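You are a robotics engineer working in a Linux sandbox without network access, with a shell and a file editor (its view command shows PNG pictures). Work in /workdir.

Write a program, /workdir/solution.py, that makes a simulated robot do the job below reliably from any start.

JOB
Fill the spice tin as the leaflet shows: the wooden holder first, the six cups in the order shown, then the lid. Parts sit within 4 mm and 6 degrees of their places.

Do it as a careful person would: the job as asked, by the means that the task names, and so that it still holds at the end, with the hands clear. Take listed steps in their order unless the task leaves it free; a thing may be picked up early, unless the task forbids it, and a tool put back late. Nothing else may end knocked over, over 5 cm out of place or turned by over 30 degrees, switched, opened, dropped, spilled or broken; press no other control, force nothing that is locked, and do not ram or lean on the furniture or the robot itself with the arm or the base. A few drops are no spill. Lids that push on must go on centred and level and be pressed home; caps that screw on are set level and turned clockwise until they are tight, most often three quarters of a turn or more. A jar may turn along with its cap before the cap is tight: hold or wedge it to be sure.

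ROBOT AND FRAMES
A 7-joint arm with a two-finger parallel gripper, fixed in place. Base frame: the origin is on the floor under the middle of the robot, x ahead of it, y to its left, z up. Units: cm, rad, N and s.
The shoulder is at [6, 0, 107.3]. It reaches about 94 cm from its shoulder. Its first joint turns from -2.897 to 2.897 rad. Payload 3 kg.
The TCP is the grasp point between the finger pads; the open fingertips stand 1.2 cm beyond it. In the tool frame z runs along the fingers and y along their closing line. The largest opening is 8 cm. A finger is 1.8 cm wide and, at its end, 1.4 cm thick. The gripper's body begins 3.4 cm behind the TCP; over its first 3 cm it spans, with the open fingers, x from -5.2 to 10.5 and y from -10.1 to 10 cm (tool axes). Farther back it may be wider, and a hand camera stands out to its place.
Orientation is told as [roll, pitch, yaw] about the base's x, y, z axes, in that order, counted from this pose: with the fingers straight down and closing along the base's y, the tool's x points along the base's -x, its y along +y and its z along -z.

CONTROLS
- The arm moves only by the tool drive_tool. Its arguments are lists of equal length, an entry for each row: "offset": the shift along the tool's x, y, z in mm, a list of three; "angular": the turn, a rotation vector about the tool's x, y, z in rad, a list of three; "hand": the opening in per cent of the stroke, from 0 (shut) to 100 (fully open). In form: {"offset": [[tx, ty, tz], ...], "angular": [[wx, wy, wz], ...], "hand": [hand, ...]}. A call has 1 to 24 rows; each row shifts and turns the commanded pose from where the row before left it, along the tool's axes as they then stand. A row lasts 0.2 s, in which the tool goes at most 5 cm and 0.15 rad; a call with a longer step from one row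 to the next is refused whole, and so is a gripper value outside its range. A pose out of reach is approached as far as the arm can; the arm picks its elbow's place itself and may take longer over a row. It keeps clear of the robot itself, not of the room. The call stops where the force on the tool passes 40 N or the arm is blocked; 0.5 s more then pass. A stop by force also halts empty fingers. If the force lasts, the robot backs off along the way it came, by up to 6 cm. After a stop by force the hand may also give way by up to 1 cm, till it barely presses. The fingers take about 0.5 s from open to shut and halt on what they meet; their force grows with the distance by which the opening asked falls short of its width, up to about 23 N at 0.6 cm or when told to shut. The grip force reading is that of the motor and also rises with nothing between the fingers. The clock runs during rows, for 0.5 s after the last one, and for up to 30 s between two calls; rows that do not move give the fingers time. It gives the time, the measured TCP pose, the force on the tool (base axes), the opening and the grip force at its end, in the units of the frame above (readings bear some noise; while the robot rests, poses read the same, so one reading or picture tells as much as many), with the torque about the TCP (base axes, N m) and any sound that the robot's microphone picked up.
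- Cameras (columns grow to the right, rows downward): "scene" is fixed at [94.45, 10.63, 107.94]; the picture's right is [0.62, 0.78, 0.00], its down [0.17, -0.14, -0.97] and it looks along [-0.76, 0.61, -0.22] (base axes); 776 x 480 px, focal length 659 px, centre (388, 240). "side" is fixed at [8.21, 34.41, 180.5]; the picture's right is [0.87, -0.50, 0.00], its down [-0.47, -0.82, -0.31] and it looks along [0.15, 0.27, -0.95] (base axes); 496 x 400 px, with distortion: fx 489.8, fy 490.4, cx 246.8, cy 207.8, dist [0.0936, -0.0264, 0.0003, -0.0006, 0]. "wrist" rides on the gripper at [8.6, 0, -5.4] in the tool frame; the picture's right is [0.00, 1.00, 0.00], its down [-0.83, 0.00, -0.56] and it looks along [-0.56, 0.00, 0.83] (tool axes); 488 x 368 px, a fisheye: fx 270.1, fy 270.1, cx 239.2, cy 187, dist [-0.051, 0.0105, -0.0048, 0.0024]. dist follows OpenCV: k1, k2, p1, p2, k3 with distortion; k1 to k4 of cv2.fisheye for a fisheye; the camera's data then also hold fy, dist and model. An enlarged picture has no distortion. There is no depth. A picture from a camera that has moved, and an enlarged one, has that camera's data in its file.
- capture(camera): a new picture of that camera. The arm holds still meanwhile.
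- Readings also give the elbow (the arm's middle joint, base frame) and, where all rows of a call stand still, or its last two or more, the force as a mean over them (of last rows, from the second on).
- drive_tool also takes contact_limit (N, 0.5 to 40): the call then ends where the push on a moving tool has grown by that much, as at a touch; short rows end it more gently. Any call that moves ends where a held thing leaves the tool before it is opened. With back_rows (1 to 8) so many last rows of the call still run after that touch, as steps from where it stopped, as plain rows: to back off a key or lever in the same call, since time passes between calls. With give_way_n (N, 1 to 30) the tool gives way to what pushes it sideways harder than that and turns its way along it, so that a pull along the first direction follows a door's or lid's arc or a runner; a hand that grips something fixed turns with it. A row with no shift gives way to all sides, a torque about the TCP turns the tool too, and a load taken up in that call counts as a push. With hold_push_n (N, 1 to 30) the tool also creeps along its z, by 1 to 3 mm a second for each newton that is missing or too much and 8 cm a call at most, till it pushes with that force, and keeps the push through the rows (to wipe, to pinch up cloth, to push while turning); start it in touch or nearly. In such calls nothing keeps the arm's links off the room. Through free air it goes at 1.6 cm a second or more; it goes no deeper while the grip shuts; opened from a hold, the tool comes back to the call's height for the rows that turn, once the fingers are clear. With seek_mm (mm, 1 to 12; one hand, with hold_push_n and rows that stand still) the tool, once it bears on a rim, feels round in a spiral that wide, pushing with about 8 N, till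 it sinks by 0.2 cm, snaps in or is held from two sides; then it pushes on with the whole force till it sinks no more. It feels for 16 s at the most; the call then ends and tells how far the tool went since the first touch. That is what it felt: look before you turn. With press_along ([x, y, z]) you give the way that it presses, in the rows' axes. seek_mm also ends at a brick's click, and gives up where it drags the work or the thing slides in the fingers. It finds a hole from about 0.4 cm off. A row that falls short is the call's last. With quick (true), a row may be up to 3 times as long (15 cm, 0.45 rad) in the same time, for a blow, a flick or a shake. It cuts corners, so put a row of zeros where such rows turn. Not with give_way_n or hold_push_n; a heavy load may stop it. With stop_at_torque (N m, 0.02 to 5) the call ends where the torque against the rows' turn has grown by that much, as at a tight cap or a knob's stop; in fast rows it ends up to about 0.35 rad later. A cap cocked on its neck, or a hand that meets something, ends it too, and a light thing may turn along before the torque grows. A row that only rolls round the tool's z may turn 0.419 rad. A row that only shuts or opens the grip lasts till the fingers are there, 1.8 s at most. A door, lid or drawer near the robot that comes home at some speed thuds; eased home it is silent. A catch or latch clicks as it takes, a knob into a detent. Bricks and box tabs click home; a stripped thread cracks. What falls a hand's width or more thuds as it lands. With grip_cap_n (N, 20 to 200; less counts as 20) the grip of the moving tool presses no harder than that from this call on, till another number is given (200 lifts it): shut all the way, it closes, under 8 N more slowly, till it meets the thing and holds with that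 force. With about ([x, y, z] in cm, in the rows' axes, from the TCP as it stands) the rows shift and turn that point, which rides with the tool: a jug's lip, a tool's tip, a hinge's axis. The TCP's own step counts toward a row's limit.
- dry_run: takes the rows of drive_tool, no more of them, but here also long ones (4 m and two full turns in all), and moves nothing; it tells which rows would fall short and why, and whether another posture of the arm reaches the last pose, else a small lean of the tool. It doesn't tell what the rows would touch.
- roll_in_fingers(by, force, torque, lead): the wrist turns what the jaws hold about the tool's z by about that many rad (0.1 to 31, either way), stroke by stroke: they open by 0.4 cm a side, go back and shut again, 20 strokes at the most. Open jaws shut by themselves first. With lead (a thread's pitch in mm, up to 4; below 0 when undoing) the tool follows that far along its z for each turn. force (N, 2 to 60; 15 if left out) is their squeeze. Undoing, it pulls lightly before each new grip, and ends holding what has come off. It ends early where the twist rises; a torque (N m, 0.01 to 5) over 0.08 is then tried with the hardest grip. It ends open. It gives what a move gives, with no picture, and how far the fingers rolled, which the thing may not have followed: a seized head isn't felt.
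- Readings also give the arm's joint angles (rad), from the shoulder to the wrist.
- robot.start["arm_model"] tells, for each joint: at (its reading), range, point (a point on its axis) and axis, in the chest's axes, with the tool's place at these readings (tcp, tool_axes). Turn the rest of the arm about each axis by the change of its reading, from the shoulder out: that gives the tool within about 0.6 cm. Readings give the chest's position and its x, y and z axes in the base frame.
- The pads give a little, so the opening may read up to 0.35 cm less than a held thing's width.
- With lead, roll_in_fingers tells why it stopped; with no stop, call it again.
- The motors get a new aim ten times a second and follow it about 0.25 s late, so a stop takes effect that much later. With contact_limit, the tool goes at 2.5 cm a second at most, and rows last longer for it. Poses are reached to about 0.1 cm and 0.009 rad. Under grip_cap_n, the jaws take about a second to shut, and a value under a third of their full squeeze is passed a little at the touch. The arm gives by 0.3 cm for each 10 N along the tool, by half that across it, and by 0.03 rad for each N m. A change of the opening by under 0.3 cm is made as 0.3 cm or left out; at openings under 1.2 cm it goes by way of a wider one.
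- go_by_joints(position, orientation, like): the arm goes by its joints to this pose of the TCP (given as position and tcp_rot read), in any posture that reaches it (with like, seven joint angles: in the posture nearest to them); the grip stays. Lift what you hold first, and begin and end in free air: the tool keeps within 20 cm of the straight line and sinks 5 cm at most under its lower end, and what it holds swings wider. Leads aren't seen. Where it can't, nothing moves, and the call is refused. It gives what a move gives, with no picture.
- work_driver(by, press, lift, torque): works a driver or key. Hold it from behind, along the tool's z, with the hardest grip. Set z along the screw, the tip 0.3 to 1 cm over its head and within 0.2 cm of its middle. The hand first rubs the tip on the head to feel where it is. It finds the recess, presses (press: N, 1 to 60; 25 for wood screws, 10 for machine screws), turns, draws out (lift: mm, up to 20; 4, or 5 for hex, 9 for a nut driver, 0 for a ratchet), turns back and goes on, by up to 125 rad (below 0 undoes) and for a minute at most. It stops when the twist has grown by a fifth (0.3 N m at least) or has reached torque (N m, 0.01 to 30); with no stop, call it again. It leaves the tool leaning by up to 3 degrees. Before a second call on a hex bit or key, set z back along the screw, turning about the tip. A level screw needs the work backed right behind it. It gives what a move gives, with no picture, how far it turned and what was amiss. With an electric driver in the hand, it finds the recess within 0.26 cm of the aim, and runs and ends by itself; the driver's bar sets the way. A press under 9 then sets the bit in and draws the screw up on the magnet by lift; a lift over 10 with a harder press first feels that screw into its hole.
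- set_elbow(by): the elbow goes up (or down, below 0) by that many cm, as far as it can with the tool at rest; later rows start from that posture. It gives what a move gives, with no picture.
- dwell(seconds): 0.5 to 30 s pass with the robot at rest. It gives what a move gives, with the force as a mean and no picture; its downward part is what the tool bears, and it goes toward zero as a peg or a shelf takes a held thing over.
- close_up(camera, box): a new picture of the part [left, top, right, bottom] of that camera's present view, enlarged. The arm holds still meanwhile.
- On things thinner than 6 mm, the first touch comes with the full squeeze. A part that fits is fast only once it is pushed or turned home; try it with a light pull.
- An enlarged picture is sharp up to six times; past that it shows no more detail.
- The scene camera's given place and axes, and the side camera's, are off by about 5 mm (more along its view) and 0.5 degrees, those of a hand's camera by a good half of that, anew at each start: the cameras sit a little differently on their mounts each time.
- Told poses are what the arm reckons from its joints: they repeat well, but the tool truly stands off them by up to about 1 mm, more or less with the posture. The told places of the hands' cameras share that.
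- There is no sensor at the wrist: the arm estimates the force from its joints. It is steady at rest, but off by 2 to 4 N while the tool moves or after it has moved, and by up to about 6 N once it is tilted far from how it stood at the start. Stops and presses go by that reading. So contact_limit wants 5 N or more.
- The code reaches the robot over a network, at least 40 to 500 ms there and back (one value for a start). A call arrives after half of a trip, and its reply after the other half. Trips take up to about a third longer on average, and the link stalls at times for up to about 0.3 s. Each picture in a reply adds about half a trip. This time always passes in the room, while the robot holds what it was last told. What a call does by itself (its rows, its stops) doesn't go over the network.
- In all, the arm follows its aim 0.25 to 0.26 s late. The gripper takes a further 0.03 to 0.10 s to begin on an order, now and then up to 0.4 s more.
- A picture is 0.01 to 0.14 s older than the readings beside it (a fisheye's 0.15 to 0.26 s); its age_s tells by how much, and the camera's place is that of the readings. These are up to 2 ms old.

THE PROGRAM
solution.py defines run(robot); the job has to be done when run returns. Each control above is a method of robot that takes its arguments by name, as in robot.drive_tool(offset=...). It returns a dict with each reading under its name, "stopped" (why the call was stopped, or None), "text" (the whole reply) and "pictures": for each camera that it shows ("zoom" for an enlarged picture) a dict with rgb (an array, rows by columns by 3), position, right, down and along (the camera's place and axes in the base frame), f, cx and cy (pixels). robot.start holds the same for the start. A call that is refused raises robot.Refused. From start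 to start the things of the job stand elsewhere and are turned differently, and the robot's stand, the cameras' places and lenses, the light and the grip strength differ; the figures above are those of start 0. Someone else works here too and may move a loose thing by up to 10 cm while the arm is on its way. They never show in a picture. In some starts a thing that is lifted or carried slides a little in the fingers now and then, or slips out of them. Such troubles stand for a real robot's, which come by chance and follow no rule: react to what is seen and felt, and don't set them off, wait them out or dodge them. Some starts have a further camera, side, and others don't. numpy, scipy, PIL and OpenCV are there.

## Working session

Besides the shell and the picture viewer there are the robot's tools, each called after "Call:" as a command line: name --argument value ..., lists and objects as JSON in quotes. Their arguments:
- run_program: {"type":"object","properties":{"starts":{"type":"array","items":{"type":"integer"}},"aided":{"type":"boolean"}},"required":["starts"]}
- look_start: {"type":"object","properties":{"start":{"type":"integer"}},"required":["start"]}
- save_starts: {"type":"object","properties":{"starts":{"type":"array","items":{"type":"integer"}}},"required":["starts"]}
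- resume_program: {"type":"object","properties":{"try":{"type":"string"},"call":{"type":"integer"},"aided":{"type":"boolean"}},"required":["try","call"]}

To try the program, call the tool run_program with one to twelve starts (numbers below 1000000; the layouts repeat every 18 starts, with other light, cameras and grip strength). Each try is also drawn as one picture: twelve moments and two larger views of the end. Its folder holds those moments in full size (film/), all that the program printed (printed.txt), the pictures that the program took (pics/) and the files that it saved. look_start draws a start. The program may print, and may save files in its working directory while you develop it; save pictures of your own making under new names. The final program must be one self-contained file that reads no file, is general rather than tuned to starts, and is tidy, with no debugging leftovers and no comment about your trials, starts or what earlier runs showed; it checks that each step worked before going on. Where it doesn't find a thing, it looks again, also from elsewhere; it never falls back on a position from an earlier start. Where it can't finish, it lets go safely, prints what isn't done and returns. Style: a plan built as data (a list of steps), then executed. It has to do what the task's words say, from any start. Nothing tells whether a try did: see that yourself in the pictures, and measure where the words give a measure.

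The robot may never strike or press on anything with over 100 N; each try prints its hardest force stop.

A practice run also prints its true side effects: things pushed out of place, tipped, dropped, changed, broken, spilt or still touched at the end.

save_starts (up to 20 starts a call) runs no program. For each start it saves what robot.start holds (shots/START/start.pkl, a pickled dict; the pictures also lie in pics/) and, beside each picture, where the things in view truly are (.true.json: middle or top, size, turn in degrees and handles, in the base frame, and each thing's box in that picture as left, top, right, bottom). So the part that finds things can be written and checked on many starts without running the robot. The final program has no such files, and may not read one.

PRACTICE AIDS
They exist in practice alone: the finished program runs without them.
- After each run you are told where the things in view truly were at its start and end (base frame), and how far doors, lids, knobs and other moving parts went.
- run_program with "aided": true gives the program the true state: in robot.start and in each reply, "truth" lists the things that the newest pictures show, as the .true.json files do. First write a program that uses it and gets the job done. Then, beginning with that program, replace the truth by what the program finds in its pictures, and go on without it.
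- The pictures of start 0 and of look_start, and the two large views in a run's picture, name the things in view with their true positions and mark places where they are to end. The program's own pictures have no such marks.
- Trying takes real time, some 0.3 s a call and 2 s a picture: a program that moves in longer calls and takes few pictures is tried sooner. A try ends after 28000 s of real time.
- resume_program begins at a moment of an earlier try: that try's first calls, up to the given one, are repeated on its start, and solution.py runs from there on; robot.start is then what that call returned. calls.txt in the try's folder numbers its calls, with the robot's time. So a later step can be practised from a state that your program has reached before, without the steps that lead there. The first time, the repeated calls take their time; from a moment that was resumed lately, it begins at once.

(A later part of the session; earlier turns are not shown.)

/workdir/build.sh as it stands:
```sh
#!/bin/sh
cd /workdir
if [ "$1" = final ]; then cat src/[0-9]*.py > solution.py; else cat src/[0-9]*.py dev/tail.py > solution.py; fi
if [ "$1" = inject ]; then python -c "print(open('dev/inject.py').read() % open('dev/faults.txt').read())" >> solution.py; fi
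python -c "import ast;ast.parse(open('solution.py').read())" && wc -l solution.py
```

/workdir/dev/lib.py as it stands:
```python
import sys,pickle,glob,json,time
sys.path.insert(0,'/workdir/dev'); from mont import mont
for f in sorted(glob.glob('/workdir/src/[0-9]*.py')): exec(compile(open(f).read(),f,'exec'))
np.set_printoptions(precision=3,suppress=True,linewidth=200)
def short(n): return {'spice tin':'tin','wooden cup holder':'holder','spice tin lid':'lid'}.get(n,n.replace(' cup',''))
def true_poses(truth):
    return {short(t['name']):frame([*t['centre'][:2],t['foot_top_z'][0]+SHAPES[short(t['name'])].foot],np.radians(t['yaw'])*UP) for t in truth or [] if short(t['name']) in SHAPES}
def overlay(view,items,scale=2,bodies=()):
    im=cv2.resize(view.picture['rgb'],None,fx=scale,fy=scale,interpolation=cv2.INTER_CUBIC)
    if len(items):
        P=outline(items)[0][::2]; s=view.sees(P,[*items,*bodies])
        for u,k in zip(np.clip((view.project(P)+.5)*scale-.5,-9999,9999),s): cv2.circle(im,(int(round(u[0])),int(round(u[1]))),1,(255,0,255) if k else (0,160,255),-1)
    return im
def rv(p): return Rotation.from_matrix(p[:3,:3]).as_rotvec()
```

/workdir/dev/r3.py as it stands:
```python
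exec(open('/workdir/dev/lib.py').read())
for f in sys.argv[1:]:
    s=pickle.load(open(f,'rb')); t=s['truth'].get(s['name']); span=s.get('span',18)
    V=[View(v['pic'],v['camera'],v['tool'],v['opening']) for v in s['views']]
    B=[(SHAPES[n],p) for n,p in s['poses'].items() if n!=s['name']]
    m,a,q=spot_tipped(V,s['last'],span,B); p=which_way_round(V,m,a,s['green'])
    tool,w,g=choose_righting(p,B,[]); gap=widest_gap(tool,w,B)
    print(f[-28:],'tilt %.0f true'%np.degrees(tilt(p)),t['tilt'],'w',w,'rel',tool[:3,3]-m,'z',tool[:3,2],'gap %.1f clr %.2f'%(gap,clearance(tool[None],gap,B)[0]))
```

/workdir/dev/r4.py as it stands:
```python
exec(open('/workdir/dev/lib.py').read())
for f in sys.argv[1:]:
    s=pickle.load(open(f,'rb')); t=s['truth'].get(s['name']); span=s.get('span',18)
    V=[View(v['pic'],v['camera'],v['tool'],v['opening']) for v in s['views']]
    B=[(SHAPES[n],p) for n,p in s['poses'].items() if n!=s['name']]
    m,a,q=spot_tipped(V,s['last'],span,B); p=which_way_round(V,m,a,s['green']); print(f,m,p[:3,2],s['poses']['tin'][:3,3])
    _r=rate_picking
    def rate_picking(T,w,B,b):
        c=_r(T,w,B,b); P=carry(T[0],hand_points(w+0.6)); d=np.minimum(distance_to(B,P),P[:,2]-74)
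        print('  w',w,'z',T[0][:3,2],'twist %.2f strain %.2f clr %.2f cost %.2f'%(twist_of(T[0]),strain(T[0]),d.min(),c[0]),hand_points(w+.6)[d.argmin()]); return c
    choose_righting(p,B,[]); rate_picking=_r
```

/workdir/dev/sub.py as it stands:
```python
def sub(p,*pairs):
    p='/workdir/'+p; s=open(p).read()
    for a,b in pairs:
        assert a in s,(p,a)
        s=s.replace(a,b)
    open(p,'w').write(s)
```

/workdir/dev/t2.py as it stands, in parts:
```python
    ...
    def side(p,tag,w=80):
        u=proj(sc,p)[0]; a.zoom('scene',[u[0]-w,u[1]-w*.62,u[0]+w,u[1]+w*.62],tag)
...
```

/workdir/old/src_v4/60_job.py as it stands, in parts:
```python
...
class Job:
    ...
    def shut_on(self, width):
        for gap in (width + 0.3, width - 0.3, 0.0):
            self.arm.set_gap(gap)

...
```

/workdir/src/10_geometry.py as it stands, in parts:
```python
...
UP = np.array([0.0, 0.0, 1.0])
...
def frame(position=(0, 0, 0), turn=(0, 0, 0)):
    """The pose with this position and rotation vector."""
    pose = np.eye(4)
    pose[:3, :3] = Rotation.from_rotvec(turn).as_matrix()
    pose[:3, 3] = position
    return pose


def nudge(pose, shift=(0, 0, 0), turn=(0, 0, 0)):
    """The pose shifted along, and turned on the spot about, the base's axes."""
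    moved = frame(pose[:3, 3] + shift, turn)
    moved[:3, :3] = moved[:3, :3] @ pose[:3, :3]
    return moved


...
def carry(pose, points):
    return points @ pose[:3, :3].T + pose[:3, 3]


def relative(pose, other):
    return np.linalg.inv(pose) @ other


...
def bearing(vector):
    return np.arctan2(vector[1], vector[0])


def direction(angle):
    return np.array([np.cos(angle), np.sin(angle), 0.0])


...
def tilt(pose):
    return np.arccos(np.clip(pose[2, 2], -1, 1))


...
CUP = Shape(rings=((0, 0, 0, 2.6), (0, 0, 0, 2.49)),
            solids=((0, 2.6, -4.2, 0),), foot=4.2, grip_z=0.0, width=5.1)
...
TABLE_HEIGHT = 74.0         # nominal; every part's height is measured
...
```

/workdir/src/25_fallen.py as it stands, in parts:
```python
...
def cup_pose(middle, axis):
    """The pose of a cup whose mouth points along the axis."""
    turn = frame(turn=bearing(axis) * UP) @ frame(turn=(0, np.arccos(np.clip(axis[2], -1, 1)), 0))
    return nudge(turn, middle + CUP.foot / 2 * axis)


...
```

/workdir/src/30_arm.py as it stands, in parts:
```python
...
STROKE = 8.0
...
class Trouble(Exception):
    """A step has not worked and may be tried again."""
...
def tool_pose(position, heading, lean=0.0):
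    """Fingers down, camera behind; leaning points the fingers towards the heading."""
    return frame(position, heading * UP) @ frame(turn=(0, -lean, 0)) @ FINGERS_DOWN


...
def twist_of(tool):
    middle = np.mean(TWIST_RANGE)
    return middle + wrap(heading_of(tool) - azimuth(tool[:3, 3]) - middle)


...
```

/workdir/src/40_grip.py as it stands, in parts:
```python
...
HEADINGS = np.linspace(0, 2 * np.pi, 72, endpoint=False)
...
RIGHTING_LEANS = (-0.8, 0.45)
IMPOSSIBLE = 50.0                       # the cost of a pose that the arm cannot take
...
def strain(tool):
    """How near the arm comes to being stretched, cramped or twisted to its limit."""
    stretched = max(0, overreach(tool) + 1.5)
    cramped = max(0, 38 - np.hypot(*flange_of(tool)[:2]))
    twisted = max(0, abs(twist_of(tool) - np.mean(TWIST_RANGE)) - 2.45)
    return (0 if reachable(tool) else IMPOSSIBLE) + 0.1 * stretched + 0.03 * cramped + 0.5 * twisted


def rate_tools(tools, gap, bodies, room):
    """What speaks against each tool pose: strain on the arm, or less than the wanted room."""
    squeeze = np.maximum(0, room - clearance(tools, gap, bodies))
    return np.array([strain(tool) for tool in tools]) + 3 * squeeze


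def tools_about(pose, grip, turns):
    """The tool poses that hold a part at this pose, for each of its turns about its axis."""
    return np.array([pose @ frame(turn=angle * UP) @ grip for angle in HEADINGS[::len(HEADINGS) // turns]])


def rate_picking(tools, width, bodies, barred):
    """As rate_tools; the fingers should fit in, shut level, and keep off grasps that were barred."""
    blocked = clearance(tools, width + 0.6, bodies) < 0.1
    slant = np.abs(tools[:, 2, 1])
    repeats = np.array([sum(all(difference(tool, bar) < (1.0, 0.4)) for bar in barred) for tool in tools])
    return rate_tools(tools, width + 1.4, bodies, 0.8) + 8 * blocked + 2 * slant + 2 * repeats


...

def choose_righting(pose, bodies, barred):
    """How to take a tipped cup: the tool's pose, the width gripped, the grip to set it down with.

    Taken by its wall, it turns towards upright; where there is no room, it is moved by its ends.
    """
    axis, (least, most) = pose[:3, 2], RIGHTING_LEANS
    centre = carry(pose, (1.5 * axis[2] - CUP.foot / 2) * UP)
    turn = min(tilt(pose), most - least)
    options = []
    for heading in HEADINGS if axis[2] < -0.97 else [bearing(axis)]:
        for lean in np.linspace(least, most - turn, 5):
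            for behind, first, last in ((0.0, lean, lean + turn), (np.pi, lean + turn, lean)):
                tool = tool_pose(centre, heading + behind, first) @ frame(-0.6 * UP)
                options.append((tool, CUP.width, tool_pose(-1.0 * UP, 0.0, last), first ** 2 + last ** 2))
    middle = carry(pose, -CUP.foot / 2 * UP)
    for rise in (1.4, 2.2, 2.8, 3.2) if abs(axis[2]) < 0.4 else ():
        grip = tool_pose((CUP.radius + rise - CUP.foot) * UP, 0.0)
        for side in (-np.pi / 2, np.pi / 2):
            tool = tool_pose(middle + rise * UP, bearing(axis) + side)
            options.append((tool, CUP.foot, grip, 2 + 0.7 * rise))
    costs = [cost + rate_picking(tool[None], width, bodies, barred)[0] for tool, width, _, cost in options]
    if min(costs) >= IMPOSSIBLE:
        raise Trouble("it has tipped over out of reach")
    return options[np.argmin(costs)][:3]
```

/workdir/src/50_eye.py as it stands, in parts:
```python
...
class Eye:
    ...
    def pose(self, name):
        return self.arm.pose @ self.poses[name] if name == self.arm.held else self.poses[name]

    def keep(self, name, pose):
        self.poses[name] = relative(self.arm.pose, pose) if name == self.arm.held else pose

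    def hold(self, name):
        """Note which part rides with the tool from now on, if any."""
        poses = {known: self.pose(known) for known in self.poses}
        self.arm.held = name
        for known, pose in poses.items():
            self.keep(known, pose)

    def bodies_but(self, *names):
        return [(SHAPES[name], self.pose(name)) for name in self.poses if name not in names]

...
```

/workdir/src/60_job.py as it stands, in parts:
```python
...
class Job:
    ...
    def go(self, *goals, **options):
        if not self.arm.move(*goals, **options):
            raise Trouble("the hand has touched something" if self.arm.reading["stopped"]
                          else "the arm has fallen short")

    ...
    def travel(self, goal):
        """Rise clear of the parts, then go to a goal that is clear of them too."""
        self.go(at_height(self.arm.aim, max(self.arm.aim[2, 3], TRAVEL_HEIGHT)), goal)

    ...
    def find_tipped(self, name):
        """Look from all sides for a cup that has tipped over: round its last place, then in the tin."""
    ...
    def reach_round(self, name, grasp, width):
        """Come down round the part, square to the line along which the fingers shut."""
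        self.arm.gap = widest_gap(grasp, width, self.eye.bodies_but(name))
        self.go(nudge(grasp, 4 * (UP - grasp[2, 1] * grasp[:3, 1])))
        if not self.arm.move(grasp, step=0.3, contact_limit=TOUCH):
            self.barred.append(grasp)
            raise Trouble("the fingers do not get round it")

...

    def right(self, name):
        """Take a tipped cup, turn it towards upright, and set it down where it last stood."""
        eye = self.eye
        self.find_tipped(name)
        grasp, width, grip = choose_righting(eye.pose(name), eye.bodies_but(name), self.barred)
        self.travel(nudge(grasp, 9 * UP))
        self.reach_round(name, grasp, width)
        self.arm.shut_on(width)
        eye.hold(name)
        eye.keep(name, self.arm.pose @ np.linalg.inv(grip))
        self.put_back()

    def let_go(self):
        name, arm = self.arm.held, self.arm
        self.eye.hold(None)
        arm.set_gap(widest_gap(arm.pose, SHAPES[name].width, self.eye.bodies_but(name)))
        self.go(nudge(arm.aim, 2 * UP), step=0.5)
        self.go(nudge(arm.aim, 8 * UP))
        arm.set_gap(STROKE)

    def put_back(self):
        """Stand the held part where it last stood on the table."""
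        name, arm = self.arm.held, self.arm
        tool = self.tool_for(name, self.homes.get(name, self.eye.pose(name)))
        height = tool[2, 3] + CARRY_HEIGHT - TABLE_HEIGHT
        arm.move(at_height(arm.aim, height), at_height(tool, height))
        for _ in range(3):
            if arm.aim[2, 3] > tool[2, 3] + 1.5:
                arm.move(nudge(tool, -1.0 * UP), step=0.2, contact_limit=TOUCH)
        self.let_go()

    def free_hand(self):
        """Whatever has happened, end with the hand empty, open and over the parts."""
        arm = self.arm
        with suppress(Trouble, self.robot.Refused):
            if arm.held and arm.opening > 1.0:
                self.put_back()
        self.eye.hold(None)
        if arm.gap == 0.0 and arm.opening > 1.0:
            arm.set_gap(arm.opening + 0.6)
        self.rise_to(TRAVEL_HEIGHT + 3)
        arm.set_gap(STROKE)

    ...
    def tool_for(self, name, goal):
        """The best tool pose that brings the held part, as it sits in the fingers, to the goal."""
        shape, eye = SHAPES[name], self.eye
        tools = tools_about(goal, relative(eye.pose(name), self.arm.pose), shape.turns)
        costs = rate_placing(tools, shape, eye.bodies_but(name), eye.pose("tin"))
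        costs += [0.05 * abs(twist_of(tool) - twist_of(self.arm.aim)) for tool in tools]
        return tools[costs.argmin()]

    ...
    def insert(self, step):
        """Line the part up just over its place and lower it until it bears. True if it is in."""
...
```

```bash
cd /workdir && sed -n "/INJECT ('slip', 'mustard'/,\$p" runs/035_start87/dev.txt | grep -E "right.*(contact_limit|put_back)" | sed -E "s/\{'contact_limit': 7.0\}//; s/ err.* op/ op/; s/: the force.*//" | cut -c1-150 | head -24
```

```text
     mv find/right t874 n17  to [15.38 64.4  80.61] tw -1.51 lean 0.00 op 5.36 j3 -0.36 j7 1.28   
     mv find/right/put_back t880 n14  to [22.03 51.11 86.65] tw -1.61 lean 0.00 op 4.15 j3 -0.53 j7 1.40   
     mv find/right/put_back t890 n43  to [22.07 51.23 79.57] tw -1.61 lean 0.00 op 4.15 j3 -0.41 j7 1.30  stopped in row 15
     mv find/right/put_back/let_go t891 n2  to [21.96 51.16 79.59] tw -1.61 lean 0.00 op 7.55 j3 -0.41 j7 1.30   
     mv find/right/put_back/let_go t893 n7  to [22.01 51.16 81.58] tw -1.61 lean 0.00 op 7.55 j3 -0.44 j7 1.33   
     mv find/right/put_back/let_go t894 n6  to [22.01 51.18 89.62] tw -1.61 lean 0.00 op 7.55 j3 -0.54 j7 1.46   
     mv find/right/put_back/let_go t896 n2  to [22.01 51.18 89.62] tw -1.61 lean 0.00 op 7.95 j3 -0.54 j7 1.46   
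     mv find/right t1085 n17  to [21.72 51.3  77.95] tw -1.63 lean 0.00 op 6.55 j3 -0.29 j7 1.38   
     mv find/right/put_back t1090 n7  to [22.01 51.15 84.88] tw -1.62 lean 0.00 op 3.09 j3 -0.38 j7 1.45   
     mv find/right/put_back t1100 n43  to [22.05 51.19 77.89] tw -1.62 lean 0.00 op 3.08 j3 -0.28 j7 1.37  stopped in row 15
     mv find/right/put_back/let_go t1101 n2  to [22.05 51.19 77.88] tw -1.62 lean 0.00 op 7.46 j3 -0.28 j7 1.37   
     mv find/right/put_back/let_go t1103 n7  to [22.02 51.15 79.9 ] tw -1.62 lean 0.00 op 7.46 j3 -0.30 j7 1.40   
     mv find/right/put_back/let_go t1105 n6  to [22.   51.14 87.85] tw -1.62 lean 0.00 op 7.46 j3 -0.39 j7 1.49   
     mv find/right/put_back/let_go t1106 n2  to [22.01 51.14 87.85] tw -1.62 lean 0.00 op 7.96 j3 -0.39 j7 1.49   
     mv find/right t1296 n17  to [22.77 52.45 77.87] tw -0.01 lean -0.79 op 5.66 j3 -0.13 j7 -0.05  stopped in row 14
     mv find/right t1486 n17  to [22.53 52.05 77.93] tw -1.59 lean -0.00 op 6.56 j3 -0.29 j7 1.33   
     mv find/right/put_back t1491 n7  to [22.02 51.12 84.88] tw -1.62 lean -0.00 op 3.07 j3 -0.40 j7 1.43   
     mv find/right/put_back t1500 n43  to [21.97 51.15 77.85] tw -1.62 lean -0.00 op 3.07 j3 -0.30 j7 1.35  stopped in row 14
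     mv find/right/put_back/let_go t1502 n2  to [21.97 51.15 77.85] tw -1.62 lean -0.00 op 7.55 j3 -0.30 j7 1.35   
     mv find/right/put_back/let_go t1504 n7  to [21.97 51.11 79.9 ] tw -1.62 lean -0.00 op 7.55 j3 -0.33 j7 1.37   
     mv find/right/put_back/let_go t1505 n6  to [21.96 51.12 87.85] tw -1.62 lean -0.00 op 7.55 j3 -0.41 j7 1.48   
     mv find/right/put_back/let_go t1507 n2  to [21.97 51.12 87.85] tw -1.62 lean -0.00 op 8.0 j3 -0.41 j7 1.48   
     mv find/right t1696 n17  to [22.32 51.98 77.96] tw -1.61 lean 0.00 op 6.6 j3 -0.20 j7 1.43   
     mv find/right/put_back t1702 n7  to [22.03 51.11 84.88] tw -1.62 lean 0.00 op 3.07 j3 -0.26 j7 1.50   
```

```bash
cd /workdir && python - <<'E'
import sys; sys.path.insert(0,'dev')
from sub import sub
sub('src/60_job.py',
('''    def put_back(self):
        """Stand the held part where it last stood on the table."""
        name, arm = self.arm.held, self.arm
        tool = self.tool_for(name, self.homes.get(name, self.eye.pose(name)))
''','''    def put_back(self, swing=0.0):
        """Stand the held part where it last stood on the table, swung round by an angle."""
        name, arm = self.arm.held, self.arm
        tool = self.tool_for(name, self.homes.get(name, self.eye.pose(name)))
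        tool = nudge(tool, turn=np.copysign(swing, -twist_of(tool)) * UP)
'''),
('''        """Take a tipped cup, turn it towards upright, and set it down where it last stood."""
''','''        """Take a tipped cup, turn it towards upright, and set it down where it last stood.

        One that can only be taken by its ends is swung round, to offer its wall from another side.
        """
'''),
("""np.linalg.inv(grip))
        self.put_back()
""","""np.linalg.inv(grip))
        self.put_back(swing=1.0 if width == CUP.foot else 0.0)
"""))
E
cat > dev/faults.txt <<'E'
[[('slip','holder','bring',0.6),('slip','turmeric','bring',0.55),('slip','fennel','bring',0.6),('slip','salt','bring',0.65),('slip','lid','bring',0.8)],
 [('slip','chilli','bring',0.6),('slip','cumin','bring',0.55),('slip','salt','bring',0.5),('slip','mustard','bring',0.6)],
 [('slip','holder','bring',0.8),('slip','cumin','bring',0.6),('slip','fennel','bring',0.5),('slip','mustard','bring',0.55),('slip','lid','bring',0.5)],
 [('slip','turmeric','bring',0.75),('slip','cumin','bring',0.8),('slip','mustard','bring',0.85)]]
E
./build.sh inject
```

```text
1432 solution.py
```

Call:
run_program --starts '[87,96,97,98]' --aided true

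```text
start 87: the program ran to its end; ended at 2653 s after 1602 calls; force stops 0; side effects: none; picture: runs/036_start87/film.png
truly, at the start (base frame, cm): spice tin middle [18.6, 69.6, 76.6], turned -179.0 degrees; wooden cup holder middle [-7.6, 70.1, 76.1], turned 1.0 degrees; turmeric cup middle [38.8, 49.7, 76.1], turned 44.0 degrees; chilli cup middle [-11.1, 52.7, 76.1], turned 180.0 degrees; fennel cup middle [48.2, 52.1, 76.1], turned -155.0 degrees; cumin cup middle [12.1, 49.4, 76.1], turned -59.0 degrees; mustard cup middle [22.0, 51.2, 76.1], turned -169.0 degrees; salt cup middle [1.6, 47.7, 76.1], turned -88.0 degrees; spice tin lid middle [42.8, 69.8, 75.6], turned 177.0 degrees
truly, at the end (base frame, cm): spice tin middle [18.6, 69.6, 76.6], turned -179.0 degrees; wooden cup holder middle [18.6, 69.7, 76.5], turned -1.0 degrees; turmeric cup middle [24.8, 69.5, 76.5], turned -136.0 degrees; chilli cup middle [21.8, 75.1, 76.5], turned 134.0 degrees; fennel cup middle [15.5, 75.1, 76.5], turned -85.0 degrees; cumin cup middle [12.4, 69.8, 76.5], turned 130.0 degrees; mustard cup middle [21.6, 51.9, 76.6], turned 36.0 degrees; salt cup middle [21.7, 64.4, 76.5], turned -79.0 degrees; spice tin lid middle [42.8, 69.8, 75.6], turned 177.0 degrees
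holder: it is not between the fingers
INJECT ('slip', 'turmeric', 'bring', 0.75)
turmeric: injected slip
INJECT ('slip', 'cumin', 'bring', 0.8)
cumin: injected slip
cumin: it had tipped over
INJECT ('slip', 'mustard', 'bring', 0.85)
mustard: injected slip
mustard: it had tipped over
mustard: it had tipped over
mustard: it had tipped over
mustard: it had tipped over
mustard: it had tipped over
mustard: it had tipped over
mustard: it had tipped over
mustard: it had tipped over
mustard: it had tipped over
Stopped (mustard: given up after 10 attempts). Not done: mustard, lid.

start 96: the program ran to its end; ended at 788 s after 447 calls; force stops 0; side effects: none; picture: runs/036_start96/film.png
truly, at the start (base frame, cm): spice tin middle [13.3, 67.0, 76.6], turned 84.0 degrees; wooden cup holder middle [-13.3, 67.4, 76.1], turned -37.0 degrees; turmeric cup middle [31.2, 50.1, 76.1], turned 101.0 degrees; chilli cup middle [-14.6, 49.0, 76.1], turned 114.0 degrees; fennel cup middle [47.5, 51.5, 76.1], turned 1.0 degrees; cumin cup middle [14.2, 48.6, 76.1], turned -98.0 degrees; mustard cup middle [22.5, 48.5, 76.1], turned -56.0 degrees; salt cup middle [-3.5, 48.4, 76.1], turned 88.0 degrees; spice tin lid middle [40.7, 68.1, 75.6], turned 99.0 degrees
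truly, at the end (base frame, cm): spice tin middle [13.3, 67.0, 76.6], turned 84.0 degrees; wooden cup holder middle [13.3, 67.0, 76.5], turned -56.0 degrees; turmeric cup middle [19.5, 67.4, 76.5], turned -63.0 degrees; chilli cup middle [16.0, 72.6, 76.5], turned 68.0 degrees; fennel cup middle [9.9, 72.2, 76.5], turned 133.0 degrees; cumin cup middle [7.2, 66.6, 76.5], turned 15.0 degrees; mustard cup middle [10.5, 61.5, 76.5], turned 141.0 degrees; salt cup middle [16.8, 61.9, 76.5], turned 118.0 degrees; spice tin lid middle [13.1, 67.0, 80.2], turned 123.0 degrees
INJECT ('slip', 'holder', 'bring', 0.6)
holder: injected slip
turmeric: it slipped out of the fingers
INJECT ('slip', 'turmeric', 'bring', 0.55)
turmeric: injected slip
INJECT ('slip', 'fennel', 'bring', 0.6)
fennel: injected slip
INJECT ('slip', 'salt', 'bring', 0.65)
salt: injected slip
mustard: it slipped out of the fingers
INJECT ('slip', 'lid', 'bring', 0.8)
lid: injected slip
The tin is filled and its lid is on.

start 97: the program ran to its end; ended at 934 s after 530 calls; force stops 0; side effects: none; picture: runs/036_start97/film.png
truly, at the start (base frame, cm): spice tin middle [23.0, 66.5, 76.6], turned 180.0 degrees; wooden cup holder middle [0.6, 62.2, 76.1], turned 93.0 degrees; turmeric cup middle [36.2, 48.1, 76.1], turned 94.0 degrees; chilli cup middle [-3.6, 45.8, 76.1], turned 95.0 degrees; fennel cup middle [48.0, 48.4, 76.1], turned -133.0 degrees; cumin cup middle [19.8, 51.4, 76.1], turned 117.0 degrees; mustard cup middle [29.0, 50.3, 76.1], turned -172.0 degrees; salt cup middle [3.8, 45.2, 76.1], turned -169.0 degrees; spice tin lid middle [46.0, 68.1, 75.6], turned -173.0 degrees
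truly, at the end (base frame, cm): spice tin middle [23.0, 66.5, 76.6], turned 180.0 degrees; wooden cup holder middle [23.1, 66.6, 76.5], turned 55.0 degrees; turmeric cup middle [29.2, 66.1, 76.5], turned 39.0 degrees; chilli cup middle [26.7, 71.7, 76.5], turned 49.0 degrees; fennel cup middle [20.5, 72.2, 76.5], turned -68.0 degrees; cumin cup middle [17.0, 67.1, 76.5], turned -120.0 degrees; mustard cup middle [19.7, 61.5, 76.5], turned -22.0 degrees; salt cup middle [25.8, 61.0, 76.5], turned -143.0 degrees; spice tin lid middle [23.0, 66.6, 80.2], turned -153.0 degrees
holder: it is not between the fingers
INJECT ('slip', 'chilli', 'bring', 0.6)
chilli: injected slip
INJECT ('slip', 'cumin', 'bring', 0.55)
cumin: injected slip
INJECT ('slip', 'salt', 'bring', 0.5)
salt: injected slip
INJECT ('slip', 'mustard', 'bring', 0.6)
mustard: injected slip
mustard: it had tipped over
The tin is filled and its lid is on.

start 98: the program ran to its end; ended at 1934 s after 1194 calls; force stops 0; side effects: none; picture: runs/036_start98/film.png
truly, at the start (base frame, cm): spice tin middle [70.1, 41.5, 76.6], turned -48.0 degrees; wooden cup holder middle [54.1, 69.5, 76.1], turned -100.0 degrees; turmeric cup middle [76.2, 6.1, 76.1], turned 66.0 degrees; chilli cup middle [39.0, 55.9, 76.1], turned 15.0 degrees; fennel cup middle [68.9, 19.6, 76.1], turned 28.0 degrees; cumin cup middle [51.8, 32.7, 76.1], turned 139.0 degrees; mustard cup middle [61.2, 24.3, 76.1], turned 4.0 degrees; salt cup middle [42.6, 42.1, 76.1], turned 34.0 degrees; spice tin lid middle [89.2, 26.4, 75.6], turned -137.0 degrees
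truly, at the end (base frame, cm): spice tin middle [70.1, 41.5, 76.6], turned -48.0 degrees; wooden cup holder middle [70.1, 41.6, 76.5], turned -107.0 degrees; turmeric cup middle [74.3, 37.0, 76.5], turned 3.0 degrees; chilli cup middle [76.1, 43.1, 76.5], turned -28.0 degrees; fennel cup middle [72.0, 47.5, 76.5], turned 48.0 degrees; cumin cup middle [65.9, 46.2, 76.5], turned -101.0 degrees; mustard cup middle [64.0, 40.3, 76.5], turned 148.0 degrees; salt cup middle [68.3, 35.7, 76.5], turned 47.0 degrees; spice tin lid middle [70.2, 41.6, 80.2], turned -115.0 degrees
INJECT ('slip', 'holder', 'bring', 0.8)
holder: injected slip
INJECT ('slip', 'cumin', 'bring', 0.6)
cumin: injected slip
cumin: it had tipped over
cumin: it had tipped over
cumin: it had tipped over
cumin: it had tipped over
INJECT ('slip', 'fennel', 'bring', 0.5)
fennel: injected slip
mustard: it slipped out of the fingers
INJECT ('slip', 'mustard', 'bring', 0.55)
mustard: injected slip
mustard: it had tipped over
mustard: it had tipped over
INJECT ('slip', 'lid', 'bring', 0.5)
lid: injected slip
The tin is filled and its lid is on.
```

```bash
cd /workdir && for s in 87:mustard 98:cumin; do echo == $s; sed -n "/INJECT ('slip', '${s#*:}'/,\$p" runs/036_start${s%:*}/dev.txt | grep -E "^TIPPED ${s#*:}|right.*contact_limit" | sed -E "s/\{'contact_limit': 7.0\}//; s/ err.* op/ op/; s/ j3 .*j7 [-0-9.]+//; s/: the force.*//; s/ +mv find.//" | cut -c1-110 | head -22; done;  python dev/r4.py $(ls -tr runs/036_start87/tipped*_18.pkl | tail -3) | awk '!s[$0]++' | grep -v 'w 4.2'
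```

```text
== 87:mustard
TIPPED mustard [16.55 62.76 83.05] tilt 0 TRUE ([15.4, 64.3, 77.6], 90) False
TIPPED mustard [15.47 64.35 77.41] tilt 89 TRUE ([15.4, 64.3, 77.6], 90) True
right t923 n17  to [15.46 64.34 80.55] tw -1.45 lean 0.00 op 5.59   
right/put_back t940 n43  to [22.07 51.22 79.52] tw -0.62 lean -0.00 op 4.15  stopped in row 15
TIPPED mustard [21.8  50.96 76.6 ] tilt 90 TRUE ([21.8, 51.0, 76.6], 90) True
right t1133 n17  to [21.82 51.   77.99] tw -0.62 lean 0.00 op 6.55   
right/put_back t1147 n43  to [22.09 51.26 77.91] tw -0.61 lean 0.00 op 3.08  stopped in row 14
TIPPED mustard [21.51 51.97 76.6 ] tilt 90 TRUE ([21.5, 52.0, 76.6], 89) True
right t1351 n17  to [21.53 52.01 77.86] tw -0.62 lean 0.00 op 6.59   
right/put_back t1366 n43  to [22.14 51.22 77.87] tw -0.62 lean 0.00 op 3.07  stopped in row 14
TIPPED mustard [21.59 51.88 76.6 ] tilt 90 TRUE ([21.6, 51.9, 76.6], 89) True
right t1559 n17  to [21.62 51.89 77.96] tw -0.62 lean 0.00 op 6.58   
right/put_back t1573 n43  to [22.07 51.27 77.91] tw -0.62 lean 0.00 op 3.08  stopped in row 15
TIPPED mustard [21.49 52.01 76.6 ] tilt 90 TRUE ([21.5, 52.0, 76.6], 89) True
right t1773 n17  to [21.48 52.01 77.95] tw -0.63 lean -0.00 op 6.56   
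right/put_back t1788 n43  to [22.01 51.29 77.85] tw -0.62 lean 0.00 op 3.07  stopped in row 16
TIPPED mustard [21.48 52.01 76.6 ] tilt 90 TRUE ([21.5, 52.0, 76.6], 89) True
right t1981 n17  to [21.48 52.06 77.94] tw -0.63 lean -0.00 op 6.57   
right/put_back t1996 n43  to [22.09 51.26 77.91] tw -0.61 lean -0.00 op 3.08  stopped in row 16
TIPPED mustard [21.45 52.01 76.6 ] tilt 90 TRUE ([21.5, 52.0, 76.6], 89) True
right t2200 n17  to [21.48 52.02 77.96] tw -0.63 lean 0.00 op 6.57   
right/put_back t2214 n43  to [22.04 51.26 77.81] tw -0.62 lean 0.00 op 3.06  stopped in row 14
== 98:cumin
TIPPED cumin [47.72 33.67 76.1 ] tilt 180 TRUE ([47.7, 33.7, 76.1], 180) True
right t443 n17  to [48.18 33.7  78.09] tw -0.67 lean -0.80 op 7.49   
right/put_back t458 n43  to [51.72 32.72 78.02] tw -0.80 lean 0.45 op 5.08  stopped in row 10
TIPPED cumin [53.97 31.5  76.6 ] tilt 90 TRUE ([53.9, 31.5, 76.6], 90) True
right t656 n17  to [53.96 31.48 78.  ] tw 0.83 lean 0.00 op 6.57   
right/put_back t673 n43  to [51.8  32.69 77.93] tw 1.79 lean 0.00 op 3.1  stopped in row 15
TIPPED cumin [52.63 33.2  76.6 ] tilt 90 TRUE ([52.6, 33.2, 76.6], 89) True
right t870 n17  to [52.62 33.24 77.95] tw -1.34 lean 0.00 op 6.57   
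right/put_back t891 n43  to [51.73 32.72 77.8 ] tw 1.79 lean -0.00 op 3.04  stopped in row 14
TIPPED cumin [50.97 32.23 76.6 ] tilt 90 TRUE ([51.0, 32.3, 76.6], 90) True
right t1071 n17  to [50.77 32.13 77.1 ] tw 0.22 lean 0.45 op 7.49   
right/put_back t1091 n43  to [51.96 32.75 76.97] tw 2.70 lean -0.80 op 5.08  stopped in row 16
right t1519 n17  to [59.58 22.   78.05] tw -0.39 lean -0.80 op 7.49   
right/put_back t1535 n43  to [62.59 24.38 78.07] tw -0.67 lean 0.45 op 5.08  stopped in row 10
right t1738 n17  to [65.07 24.05 77.15] tw 2.49 lean 0.45 op 5.68   
right/put_back t1756 n43  to [62.7  24.43 77.29] tw 3.17 lean -0.80 op 5.05  stopped in row 14
runs/036_start87/tipped765_18.pkl [21.458 52.016 76.6  ] [-0.604  0.797  0.   ] [18.626 69.624 79.041]
  w 5.1 z [ 0.433 -0.572 -0.697] twist 0.93 strain 0.00 clr -0.01 cost 10.43 [-5.2 -2.  -6. ]
  w 5.1 z [ 0.263 -0.347 -0.9  ] twist -2.21 strain 50.28 clr 0.25 cost 51.93 [10.  -1.  -5.4]
runs/036_start87/tipped850_18.pkl [21.497 51.906 76.6  ] [-0.602  0.798  0.   ] [18.592 69.623 79.059]
  w 5.1 z [ 0.432 -0.573 -0.697] twist 0.93 strain 0.00 clr -0.11 cost 10.72 [-5.2 -2.  -6. ]
  w 5.1 z [ 0.262 -0.347 -0.9  ] twist -2.21 strain 50.28 clr 0.28 cost 51.83 [10.  -1.  -5.4]
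runs/036_start87/tipped933_18.pkl [21.509 51.866 76.6  ] [-0.61   0.792  0.   ] [18.621 69.628 79.04 ]
  w 5.1 z [ 0.438 -0.568 -0.697] twist 0.94 strain 0.00 clr -0.06 cost 10.58 [-5.2 -2.  -6. ]
  w 5.1 z [ 0.265 -0.345 -0.9  ] twist -2.20 strain 50.27 clr 0.21 cost 52.03 [10.   0.  -5.4]
```

```bash
cd /workdir && python - <<'E'
import sys; sys.path.insert(0,'dev')
from sub import sub
s=open('src/40_grip.py').read()
s=s[:s.index('def choose_righting')]+'''def grip_by_wall(pose, bodies, barred):
    """How best to turn a tipped cup towards upright: the cost, the tool's pose and its final lean."""
    axis, (least, most) = pose[:3, 2], RIGHTING_LEANS
    centre = carry(pose, (1.5 * axis[2] - CUP.foot / 2) * UP)
    turn = min(tilt(pose), most - least)
    ways = [(heading + behind, first, last)
            for heading in (HEADINGS if axis[2] < -0.97 else [bearing(axis)])
            for lean in np.linspace(least, most - turn, 5)
            for behind, first, last in ((0.0, lean, lean + turn), (np.pi, lean + turn, lean))]
    tools = np.array([tool_pose(centre, heading, first) @ frame(-0.6 * UP) for heading, first, _ in ways])
    costs = rate_picking(tools, CUP.width, bodies, barred) + [first ** 2 + last ** 2 for _, first, last in ways]
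    return costs.min(), tools[costs.argmin()], ways[costs.argmin()][2]


def grip_by_ends(middle, axis, bodies, barred):
    """How best to lift a lying cup as it is: the cost and the tool's pose."""
    tools = np.array([tool_pose(middle + rise * UP, bearing(axis) + side)
                      for rise in (1.4, 2.2, 2.8, 3.2) for side in (-np.pi / 2, np.pi / 2)])
    costs = rate_picking(tools, CUP.foot, bodies, barred) + 0.7 * (tools[:, 2, 3] - middle[2]) + 2
    return costs.min() if abs(axis[2]) < 0.4 else IMPOSSIBLE, tools[costs.argmin()]


def choose_righting(pose, home, bodies, barred):
    """How to take a tipped cup home: the tool's pose, the width gripped, the pose that lets go.

    Where there is no room to turn it towards upright, it is laid down so that there will be.
    """
    middle, axis = carry(pose, -CUP.foot / 2 * UP), pose[:3, 2]
    wall_cost, by_wall, lean = grip_by_wall(pose, bodies, barred)
    ends_cost, by_ends = grip_by_ends(middle, axis, bodies, barred)
    if min(wall_cost, ends_cost) >= IMPOSSIBLE:
        raise Trouble("it has tipped over out of reach")
    if wall_cost <= ends_cost:
        releases = tools_about(home, tool_pose(-1.0 * UP, 0.0, lean), len(HEADINGS))
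        swings = [0.05 * abs(twist_of(release) - twist_of(by_wall)) for release in releases]
        return by_wall, CUP.width, releases[np.argmin(rate_tools(releases, STROKE, bodies, 0.8) + swings)]
    grip = relative(cup_pose(middle, direction(bearing(axis))), by_ends)
    rests = [cup_pose(np.r_[home[:2, 3], TABLE_HEIGHT + CUP.radius], direction(way)) for way in HEADINGS[::4]]
    rest = min(rests, key=lambda cup: strain(cup @ grip) + grip_by_wall(cup, bodies, barred)[0])
    return by_ends, CUP.foot, rest @ grip
'''
s=s.replace("""    costs = rate_picking(tools, CUP.width, bodies, barred) + [first ** 2 + last ** 2 for _, first, last in ways]
""","""    costs = rate_picking(tools, CUP.width, bodies, barred)
    costs += [first ** 2 + last ** 2 for _, first, last in ways]
""")
open('src/40_grip.py','w').write(s)
s=open('src/60_job.py').read()
a=s.index("    def right(self, name):"); b=s.index("    def let_go(self):")
s=s[:a]+'''    def right(self, name):
        """Take a tipped cup, turn it towards upright, and set it down where it last stood."""
        eye, home = self.eye, self.homes[name]
        self.find_tipped(name)
        grasp, width, release = choose_righting(eye.pose(name), home, eye.bodies_but(name), self.barred)
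        self.travel(nudge(grasp, 9 * UP))
        self.reach_round(name, grasp, width)
        self.arm.shut_on(width)
        eye.hold(name)
        eye.keep(name, self.arm.pose @ relative(release, home))
        self.set_down(release)

'''+s[b:]
open('src/60_job.py','w').write(s)
sub('src/60_job.py',
('''    def put_back(self, swing=0.0):
        """Stand the held part where it last stood on the table, swung round by an angle."""
        name, arm = self.arm.held, self.arm
        tool = self.tool_for(name, self.homes.get(name, self.eye.pose(name)))
        tool = nudge(tool, turn=np.copysign(swing, -twist_of(tool)) * UP)
''','''    def set_down(self, tool):
        """Lower the held part onto the table at about this pose of the tool, and let it go."""
        arm = self.arm
'''),
('''        """Whatever has happened, end with the hand empty, open and over the parts."""
        arm = self.arm
''','''        """Whatever has happened, put back what is held and end with the open hand over the parts."""
        name, arm = self.arm.held, self.arm
'''),
("""            if arm.held and arm.opening > 1.0:
                self.put_back()
""","""            if name and arm.opening > 1.0:
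                self.set_down(self.tool_for(name, self.homes.get(name, self.eye.pose(name))))
"""))
sub('dev/r3.py',("tool,w,g=choose_righting(p,B,[])","tool,w,g=choose_righting(p,frame((22,51.2,78.2)),B,[]); print('   release',g[:3,3],g[:3,2],'twist %.2f -> %.2f'%(twist_of(tool),twist_of(g)))"))
E
python dev/r3.py runs/036_start87/tipped765_18.pkl $(ls -tr runs/036_start87/tipped*_10.pkl | tail -1) $(ls runs/032_start80/tipped*|head -2) | cut -c1-170
./build.sh inject
```

```text
   release [22.  51.2 78. ] [-0.  0. -1.] twist -0.63 -> 0.65
036_start87/tipped765_18.pkl tilt 90 true 89 w 4.2 rel [ 0.  -0.   1.4] z [ 0.  0. -1.] gap 6.6 clr 2.26
   release [22.  51.2 79.8] [-0.  0. -1.] twist -1.45 -> 0.65
036_start87/tipped267_10.pkl tilt 89 true 90 w 4.2 rel [-0.  -0.   3.2] z [ 0. -0. -1.] gap 5.6 clr 0.37
   release [22.  51.2 77.2] [ 0.621 -0.359 -0.697] twist 1.36 -> 1.35
ns/032_start80/tipped123.pkl tilt 90 true 90 w 5.1 rel [ 0.185 -0.184  0.54 ] z [-0.308  0.307 -0.9  ] gap 7.5 clr 1.14
   release [22.  51.2 77.2] [-0.693  0.186 -0.697] twist -1.56 -> -1.53
ns/032_start80/tipped166.pkl tilt 166 true 164 w 5.1 rel [-0.439  0.224  1.953] z [ 0.149 -0.409 -0.9  ] gap 7.3 clr 0.94
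1444 solution.py
```

Call:
run_program --starts '[87,98,99]' --aided true

```text
start 87: the program ran to its end; ended at 1266 s after 766 calls; force stops 0; side effects: none; picture: runs/037_start87/film.png
truly, at the start (base frame, cm): spice tin middle [18.6, 69.6, 76.6], turned -179.0 degrees; wooden cup holder middle [-7.6, 70.1, 76.1], turned 1.0 degrees; turmeric cup middle [38.8, 49.7, 76.1], turned 44.0 degrees; chilli cup middle [-11.1, 52.7, 76.1], turned 180.0 degrees; fennel cup middle [48.2, 52.1, 76.1], turned -155.0 degrees; cumin cup middle [12.1, 49.4, 76.1], turned -59.0 degrees; mustard cup middle [22.0, 51.2, 76.1], turned -169.0 degrees; salt cup middle [1.6, 47.7, 76.1], turned -88.0 degrees; spice tin lid middle [42.8, 69.8, 75.6], turned 177.0 degrees
truly, at the end (base frame, cm): spice tin middle [18.6, 69.6, 76.6], turned -179.0 degrees; wooden cup holder middle [18.5, 69.7, 76.5], turned -1.0 degrees; turmeric cup middle [24.8, 69.6, 76.5], turned -133.0 degrees; chilli cup middle [21.8, 75.1, 76.5], turned 135.0 degrees; fennel cup middle [15.6, 75.2, 76.5], turned -85.0 degrees; cumin cup middle [12.3, 69.8, 76.5], turned 122.0 degrees; mustard cup middle [15.4, 64.4, 76.5], turned 51.0 degrees; salt cup middle [21.7, 64.4, 76.5], turned -80.0 degrees; spice tin lid middle [18.5, 69.7, 80.2], turned -159.0 degrees
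holder: it is not between the fingers
INJECT ('slip', 'turmeric', 'bring', 0.75)
turmeric: injected slip
INJECT ('slip', 'cumin', 'bring', 0.8)
cumin: injected slip
cumin: it had tipped over
INJECT ('slip', 'mustard', 'bring', 0.85)
mustard: injected slip
mustard: it had tipped over
mustard: it had tipped over
The tin is filled and its lid is on.

start 98: the program ran to its end; ended at 2345 s after 1399 calls; force stops 1, the hardest at 40 N; side effects: none; picture: runs/037_start98/film.png
truly, at the start (base frame, cm): spice tin middle [70.1, 41.5, 76.6], turned -48.0 degrees; wooden cup holder middle [54.1, 69.5, 76.1], turned -100.0 degrees; turmeric cup middle [76.2, 6.1, 76.1], turned 66.0 degrees; chilli cup middle [39.0, 55.9, 76.1], turned 15.0 degrees; fennel cup middle [68.9, 19.6, 76.1], turned 28.0 degrees; cumin cup middle [51.8, 32.7, 76.1], turned 139.0 degrees; mustard cup middle [61.2, 24.3, 76.1], turned 4.0 degrees; salt cup middle [42.6, 42.1, 76.1], turned 34.0 degrees; spice tin lid middle [89.2, 26.4, 75.6], turned -137.0 degrees
truly, at the end (base frame, cm): spice tin middle [70.2, 41.5, 76.6], turned -48.0 degrees; wooden cup holder middle [70.1, 41.6, 76.5], turned -108.0 degrees; turmeric cup middle [74.4, 37.0, 76.5], turned 10.0 degrees; chilli cup middle [76.2, 43.0, 76.5], turned -27.0 degrees; fennel cup middle [72.0, 47.5, 76.5], turned -171.0 degrees; cumin cup middle [66.0, 46.2, 76.5], turned 23.0 degrees; mustard cup middle [64.1, 40.3, 76.5], turned -120.0 degrees; salt cup middle [68.3, 35.8, 76.5], turned 42.0 degrees; spice tin lid middle [70.2, 41.7, 80.2], turned -109.0 degrees
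INJECT ('slip', 'holder', 'bring', 0.8)
holder: injected slip
turmeric: it slipped out of the fingers
turmeric: it is not between the fingers
INJECT ('slip', 'cumin', 'bring', 0.6)
cumin: injected slip
cumin: it slipped out of the fingers
cumin: it had tipped over
cumin: it had tipped over
cumin: the fingers do not get round it
cumin: it had tipped over
cumin: it had tipped over
INJECT ('slip', 'fennel', 'bring', 0.5)
fennel: injected slip
fennel: it had tipped over
fennel: it had tipped over
fennel: it had tipped over
INJECT ('slip', 'mustard', 'bring', 0.55)
mustard: injected slip
INJECT ('slip', 'lid', 'bring', 0.5)
lid: injected slip
The tin is filled and its lid is on.

start 99: the program ran to its end; ended at 1273 s after 785 calls; force stops 0; side effects: none; picture: runs/037_start99/film.png
truly, at the start (base frame, cm): spice tin middle [26.2, 63.4, 76.6], turned 174.0 degrees; wooden cup holder middle [0.8, 58.8, 76.1], turned -174.0 degrees; turmeric cup middle [35.8, 45.9, 76.1], turned -2.0 degrees; chilli cup middle [-3.2, 42.3, 76.1], turned 178.0 degrees; fennel cup middle [51.4, 41.8, 76.1], turned 49.0 degrees; cumin cup middle [17.5, 43.1, 76.1], turned -74.0 degrees; mustard cup middle [26.0, 47.5, 76.1], turned 169.0 degrees; salt cup middle [6.4, 43.1, 76.1], turned 26.0 degrees; spice tin lid middle [52.0, 61.5, 75.6], turned 173.0 degrees
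truly, at the end (base frame, cm): spice tin middle [26.2, 63.4, 76.6], turned 174.0 degrees; wooden cup holder middle [26.1, 63.5, 76.5], turned 172.0 degrees; turmeric cup middle [32.3, 62.7, 76.5], turned -127.0 degrees; chilli cup middle [30.0, 68.4, 76.5], turned 135.0 degrees; fennel cup middle [23.8, 69.3, 76.5], turned 116.0 degrees; cumin cup middle [20.0, 64.5, 76.5], turned 92.0 degrees; mustard cup middle [22.3, 58.6, 76.5], turned -143.0 degrees; salt cup middle [28.5, 57.8, 76.5], turned 32.0 degrees; spice tin lid middle [26.1, 63.4, 80.2], turned -165.0 degrees
INJECT ('slip', 'turmeric', 'bring', 0.75)
turmeric: injected slip
turmeric: it had tipped over
INJECT ('slip', 'cumin', 'bring', 0.8)
cumin: injected slip
cumin: it had tipped over
INJECT ('slip', 'mustard', 'bring', 0.85)
mustard: injected slip
mustard: the fingers do not get round it
mustard: the fingers do not get round it
mustard: the fingers do not get round it
mustard: the fingers do not get round it
mustard: the fingers do not get round it
mustard: the fingers do not get round it
mustard: the fingers do not get round it
mustard: the fingers do not get round it
The tin is filled and its lid is on.
```

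```bash
cd /workdir && cp -r src old/src_v6 && ./build.sh final && awk 'length>110{print FNR": "length}' solution.py; grep -nE "truth|open\(|pickle|INJECT|_say|import " solution.py; python - <<'E'
import ast,re,collections,builtins
src=open('/workdir/solution.py').read(); t=ast.parse(src)
names=collections.Counter(re.findall(r'[A-Za-z_][A-Za-z_0-9]*',src))
ns={}; exec(src,ns)
for n in ast.walk(t):
    if isinstance(n,(ast.FunctionDef,ast.ClassDef)) and names[n.name]<2: print('unused def',n.name)
    if isinstance(n,ast.FunctionDef):
        st={x.id for x in ast.walk(n) if isinstance(x,ast.Name) and isinstance(x.ctx,ast.Store)}|{a.arg for a in n.args.args}
        ld={x.id for x in ast.walk(n) if isinstance(x,ast.Name) and isinstance(x.ctx,ast.Load)}
        if st-ld-{'_','self'}: print(n.name,'unused',st-ld-{'_','self'})
allst={x.id for x in ast.walk(t) if isinstance(x,ast.Name) and isinstance(x.ctx,ast.Store)}|{x.arg for x in ast.walk(t) if isinstance(x,ast.arg)}|{x.name for x in ast.walk(t) if isinstance(x,(ast.FunctionDef,ast.ExceptHandler))}
print('undefined',{x.id for x in ast.walk(t) if isinstance(x,ast.Name)}-allst-set(ns)-set(dir(builtins)))
attrs={x.attr for x in ast.walk(t) if isinstance(x,ast.Attribute) and isinstance(x.value,ast.Name) and x.value.id in('self','eye','arm','job')}
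known={x.name for x in ast.walk(t) if isinstance(x,ast.FunctionDef)}|{x.attr for x in ast.walk(t) if isinstance(x,ast.Attribute) and isinstance(x.ctx,ast.Store)}
print('attrs',attrs-known)
E
sed -n '/choosing a grip/,/^def grip_by_wall/p' solution.py | sed -n '1,12p;36,90p'; md5sum solution.py
```

```text
1341 solution.py
6:from contextlib import suppress
7:from dataclasses import dataclass
9:import cv2
10:import numpy as np
11:from scipy.optimize import least_squares
12:from scipy.spatial.transform import Rotation
unused def run
undefined set()
attrs {'rings'}
# ---------------------------------------------------------------- choosing a grip

HEADINGS = np.linspace(0, 2 * np.pi, 72, endpoint=False)
LEANS = np.arange(-0.8, 0.36, 0.05)     # beyond these the camera or the hand's body comes too low
RIGHTING_LEANS = (-0.8, 0.45)
IMPOSSIBLE = 50.0                       # the cost of a pose that the arm cannot take


def hand_points(gap):
    """Points on the fingers and on the underside of the hand and its camera, in the tool frame."""
    fingers = [(x, side * (gap / 2 + part * finger_thickness(depth)), depth)
               for depth in (1.2, 0.6, 0.0, -0.6, -1.3, -2.1) for x in (-0.9, 0, 0.9)
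    cramped = max(0, 38 - np.hypot(*flange_of(tool)[:2]))
    twisted = max(0, abs(twist_of(tool) - np.mean(TWIST_RANGE)) - 2.45)
    return (0 if reachable(tool) else IMPOSSIBLE) + 0.1 * stretched + 0.03 * cramped + 0.5 * twisted


def rate_tools(tools, gap, bodies, room):
    """What speaks against each tool pose: strain on the arm, or less than the wanted room."""
    squeeze = np.maximum(0, room - clearance(tools, gap, bodies))
    return np.array([strain(tool) for tool in tools]) + 3 * squeeze


def tools_about(pose, grip, turns):
    """The tool poses that hold a part at this pose, for each of its turns about its axis."""
    return np.array([pose @ frame(turn=angle * UP) @ grip for angle in HEADINGS[::len(HEADINGS) // turns]])


def rate_picking(tools, width, bodies, barred):
    """As rate_tools; the fingers should fit in, shut level, and keep off grasps that were barred."""
    blocked = clearance(tools, width + 0.6, bodies) < 0.1
    slant = np.abs(tools[:, 2, 1])
    repeats = np.array([sum(all(difference(tool, bar) < (1.0, 0.4)) for bar in barred) for tool in tools])
    return rate_tools(tools, width + 1.4, bodies, 0.8) + 8 * blocked + 2 * slant + 2 * repeats


def rate_placing(tools, shape, bodies, tin):
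    """As rate_tools, and the camera should stand over the tin to see into it."""
    camera_aside = np.linalg.norm(tools[:, :2, 3] + 8.6 * tools[:, :2, 0] - tin[:2, 3], axis=1)
    return rate_tools(tools, shape.width + 0.5, bodies, 0.4) + 0.02 * camera_aside


def choose_grip(shape, pose, goal, bodies, tin, barred):
    """The tool's pose in a part's frame that suits both where the part is and where it goes."""
    best = (np.inf, None)
    for lean in sorted(LEANS, key=abs):
        for offset in (0.0, 0.5, -0.5) if shape is CUP else (0.0,):
            cost = abs(lean) + 0.3 * abs(offset)
            if cost >= best[0]:
                continue
            grip = tool_pose((offset, 0, shape.grip_z), 0.0, lean)
            picks, places = (tools_about(end, grip, len(HEADINGS)) for end in (pose, goal))
            picking = rate_picking(picks, shape.width, bodies, barred)
            picking += [2 * max(0, tilt(tool @ FINGERS_DOWN) - abs(lean)) for tool in picks]
            picking += [0.02 * abs(twist_of(tool)) for tool in picks]
            placing = rate_placing(places, shape, bodies, tin).reshape(shape.turns, -1).min(0)
            costs = cost + picking + np.tile(placing, shape.turns)
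            if costs.min() < best[0]:
                best = costs.min(), relative(pose, picks[costs.argmin()])
    if best[0] >= IMPOSSIBLE:
        raise Trouble("it is out of reach")
    return best[1]


def grip_by_wall(pose, bodies, barred):
c3adee590dbbfc70485c81500081c3d3  solution.py
```

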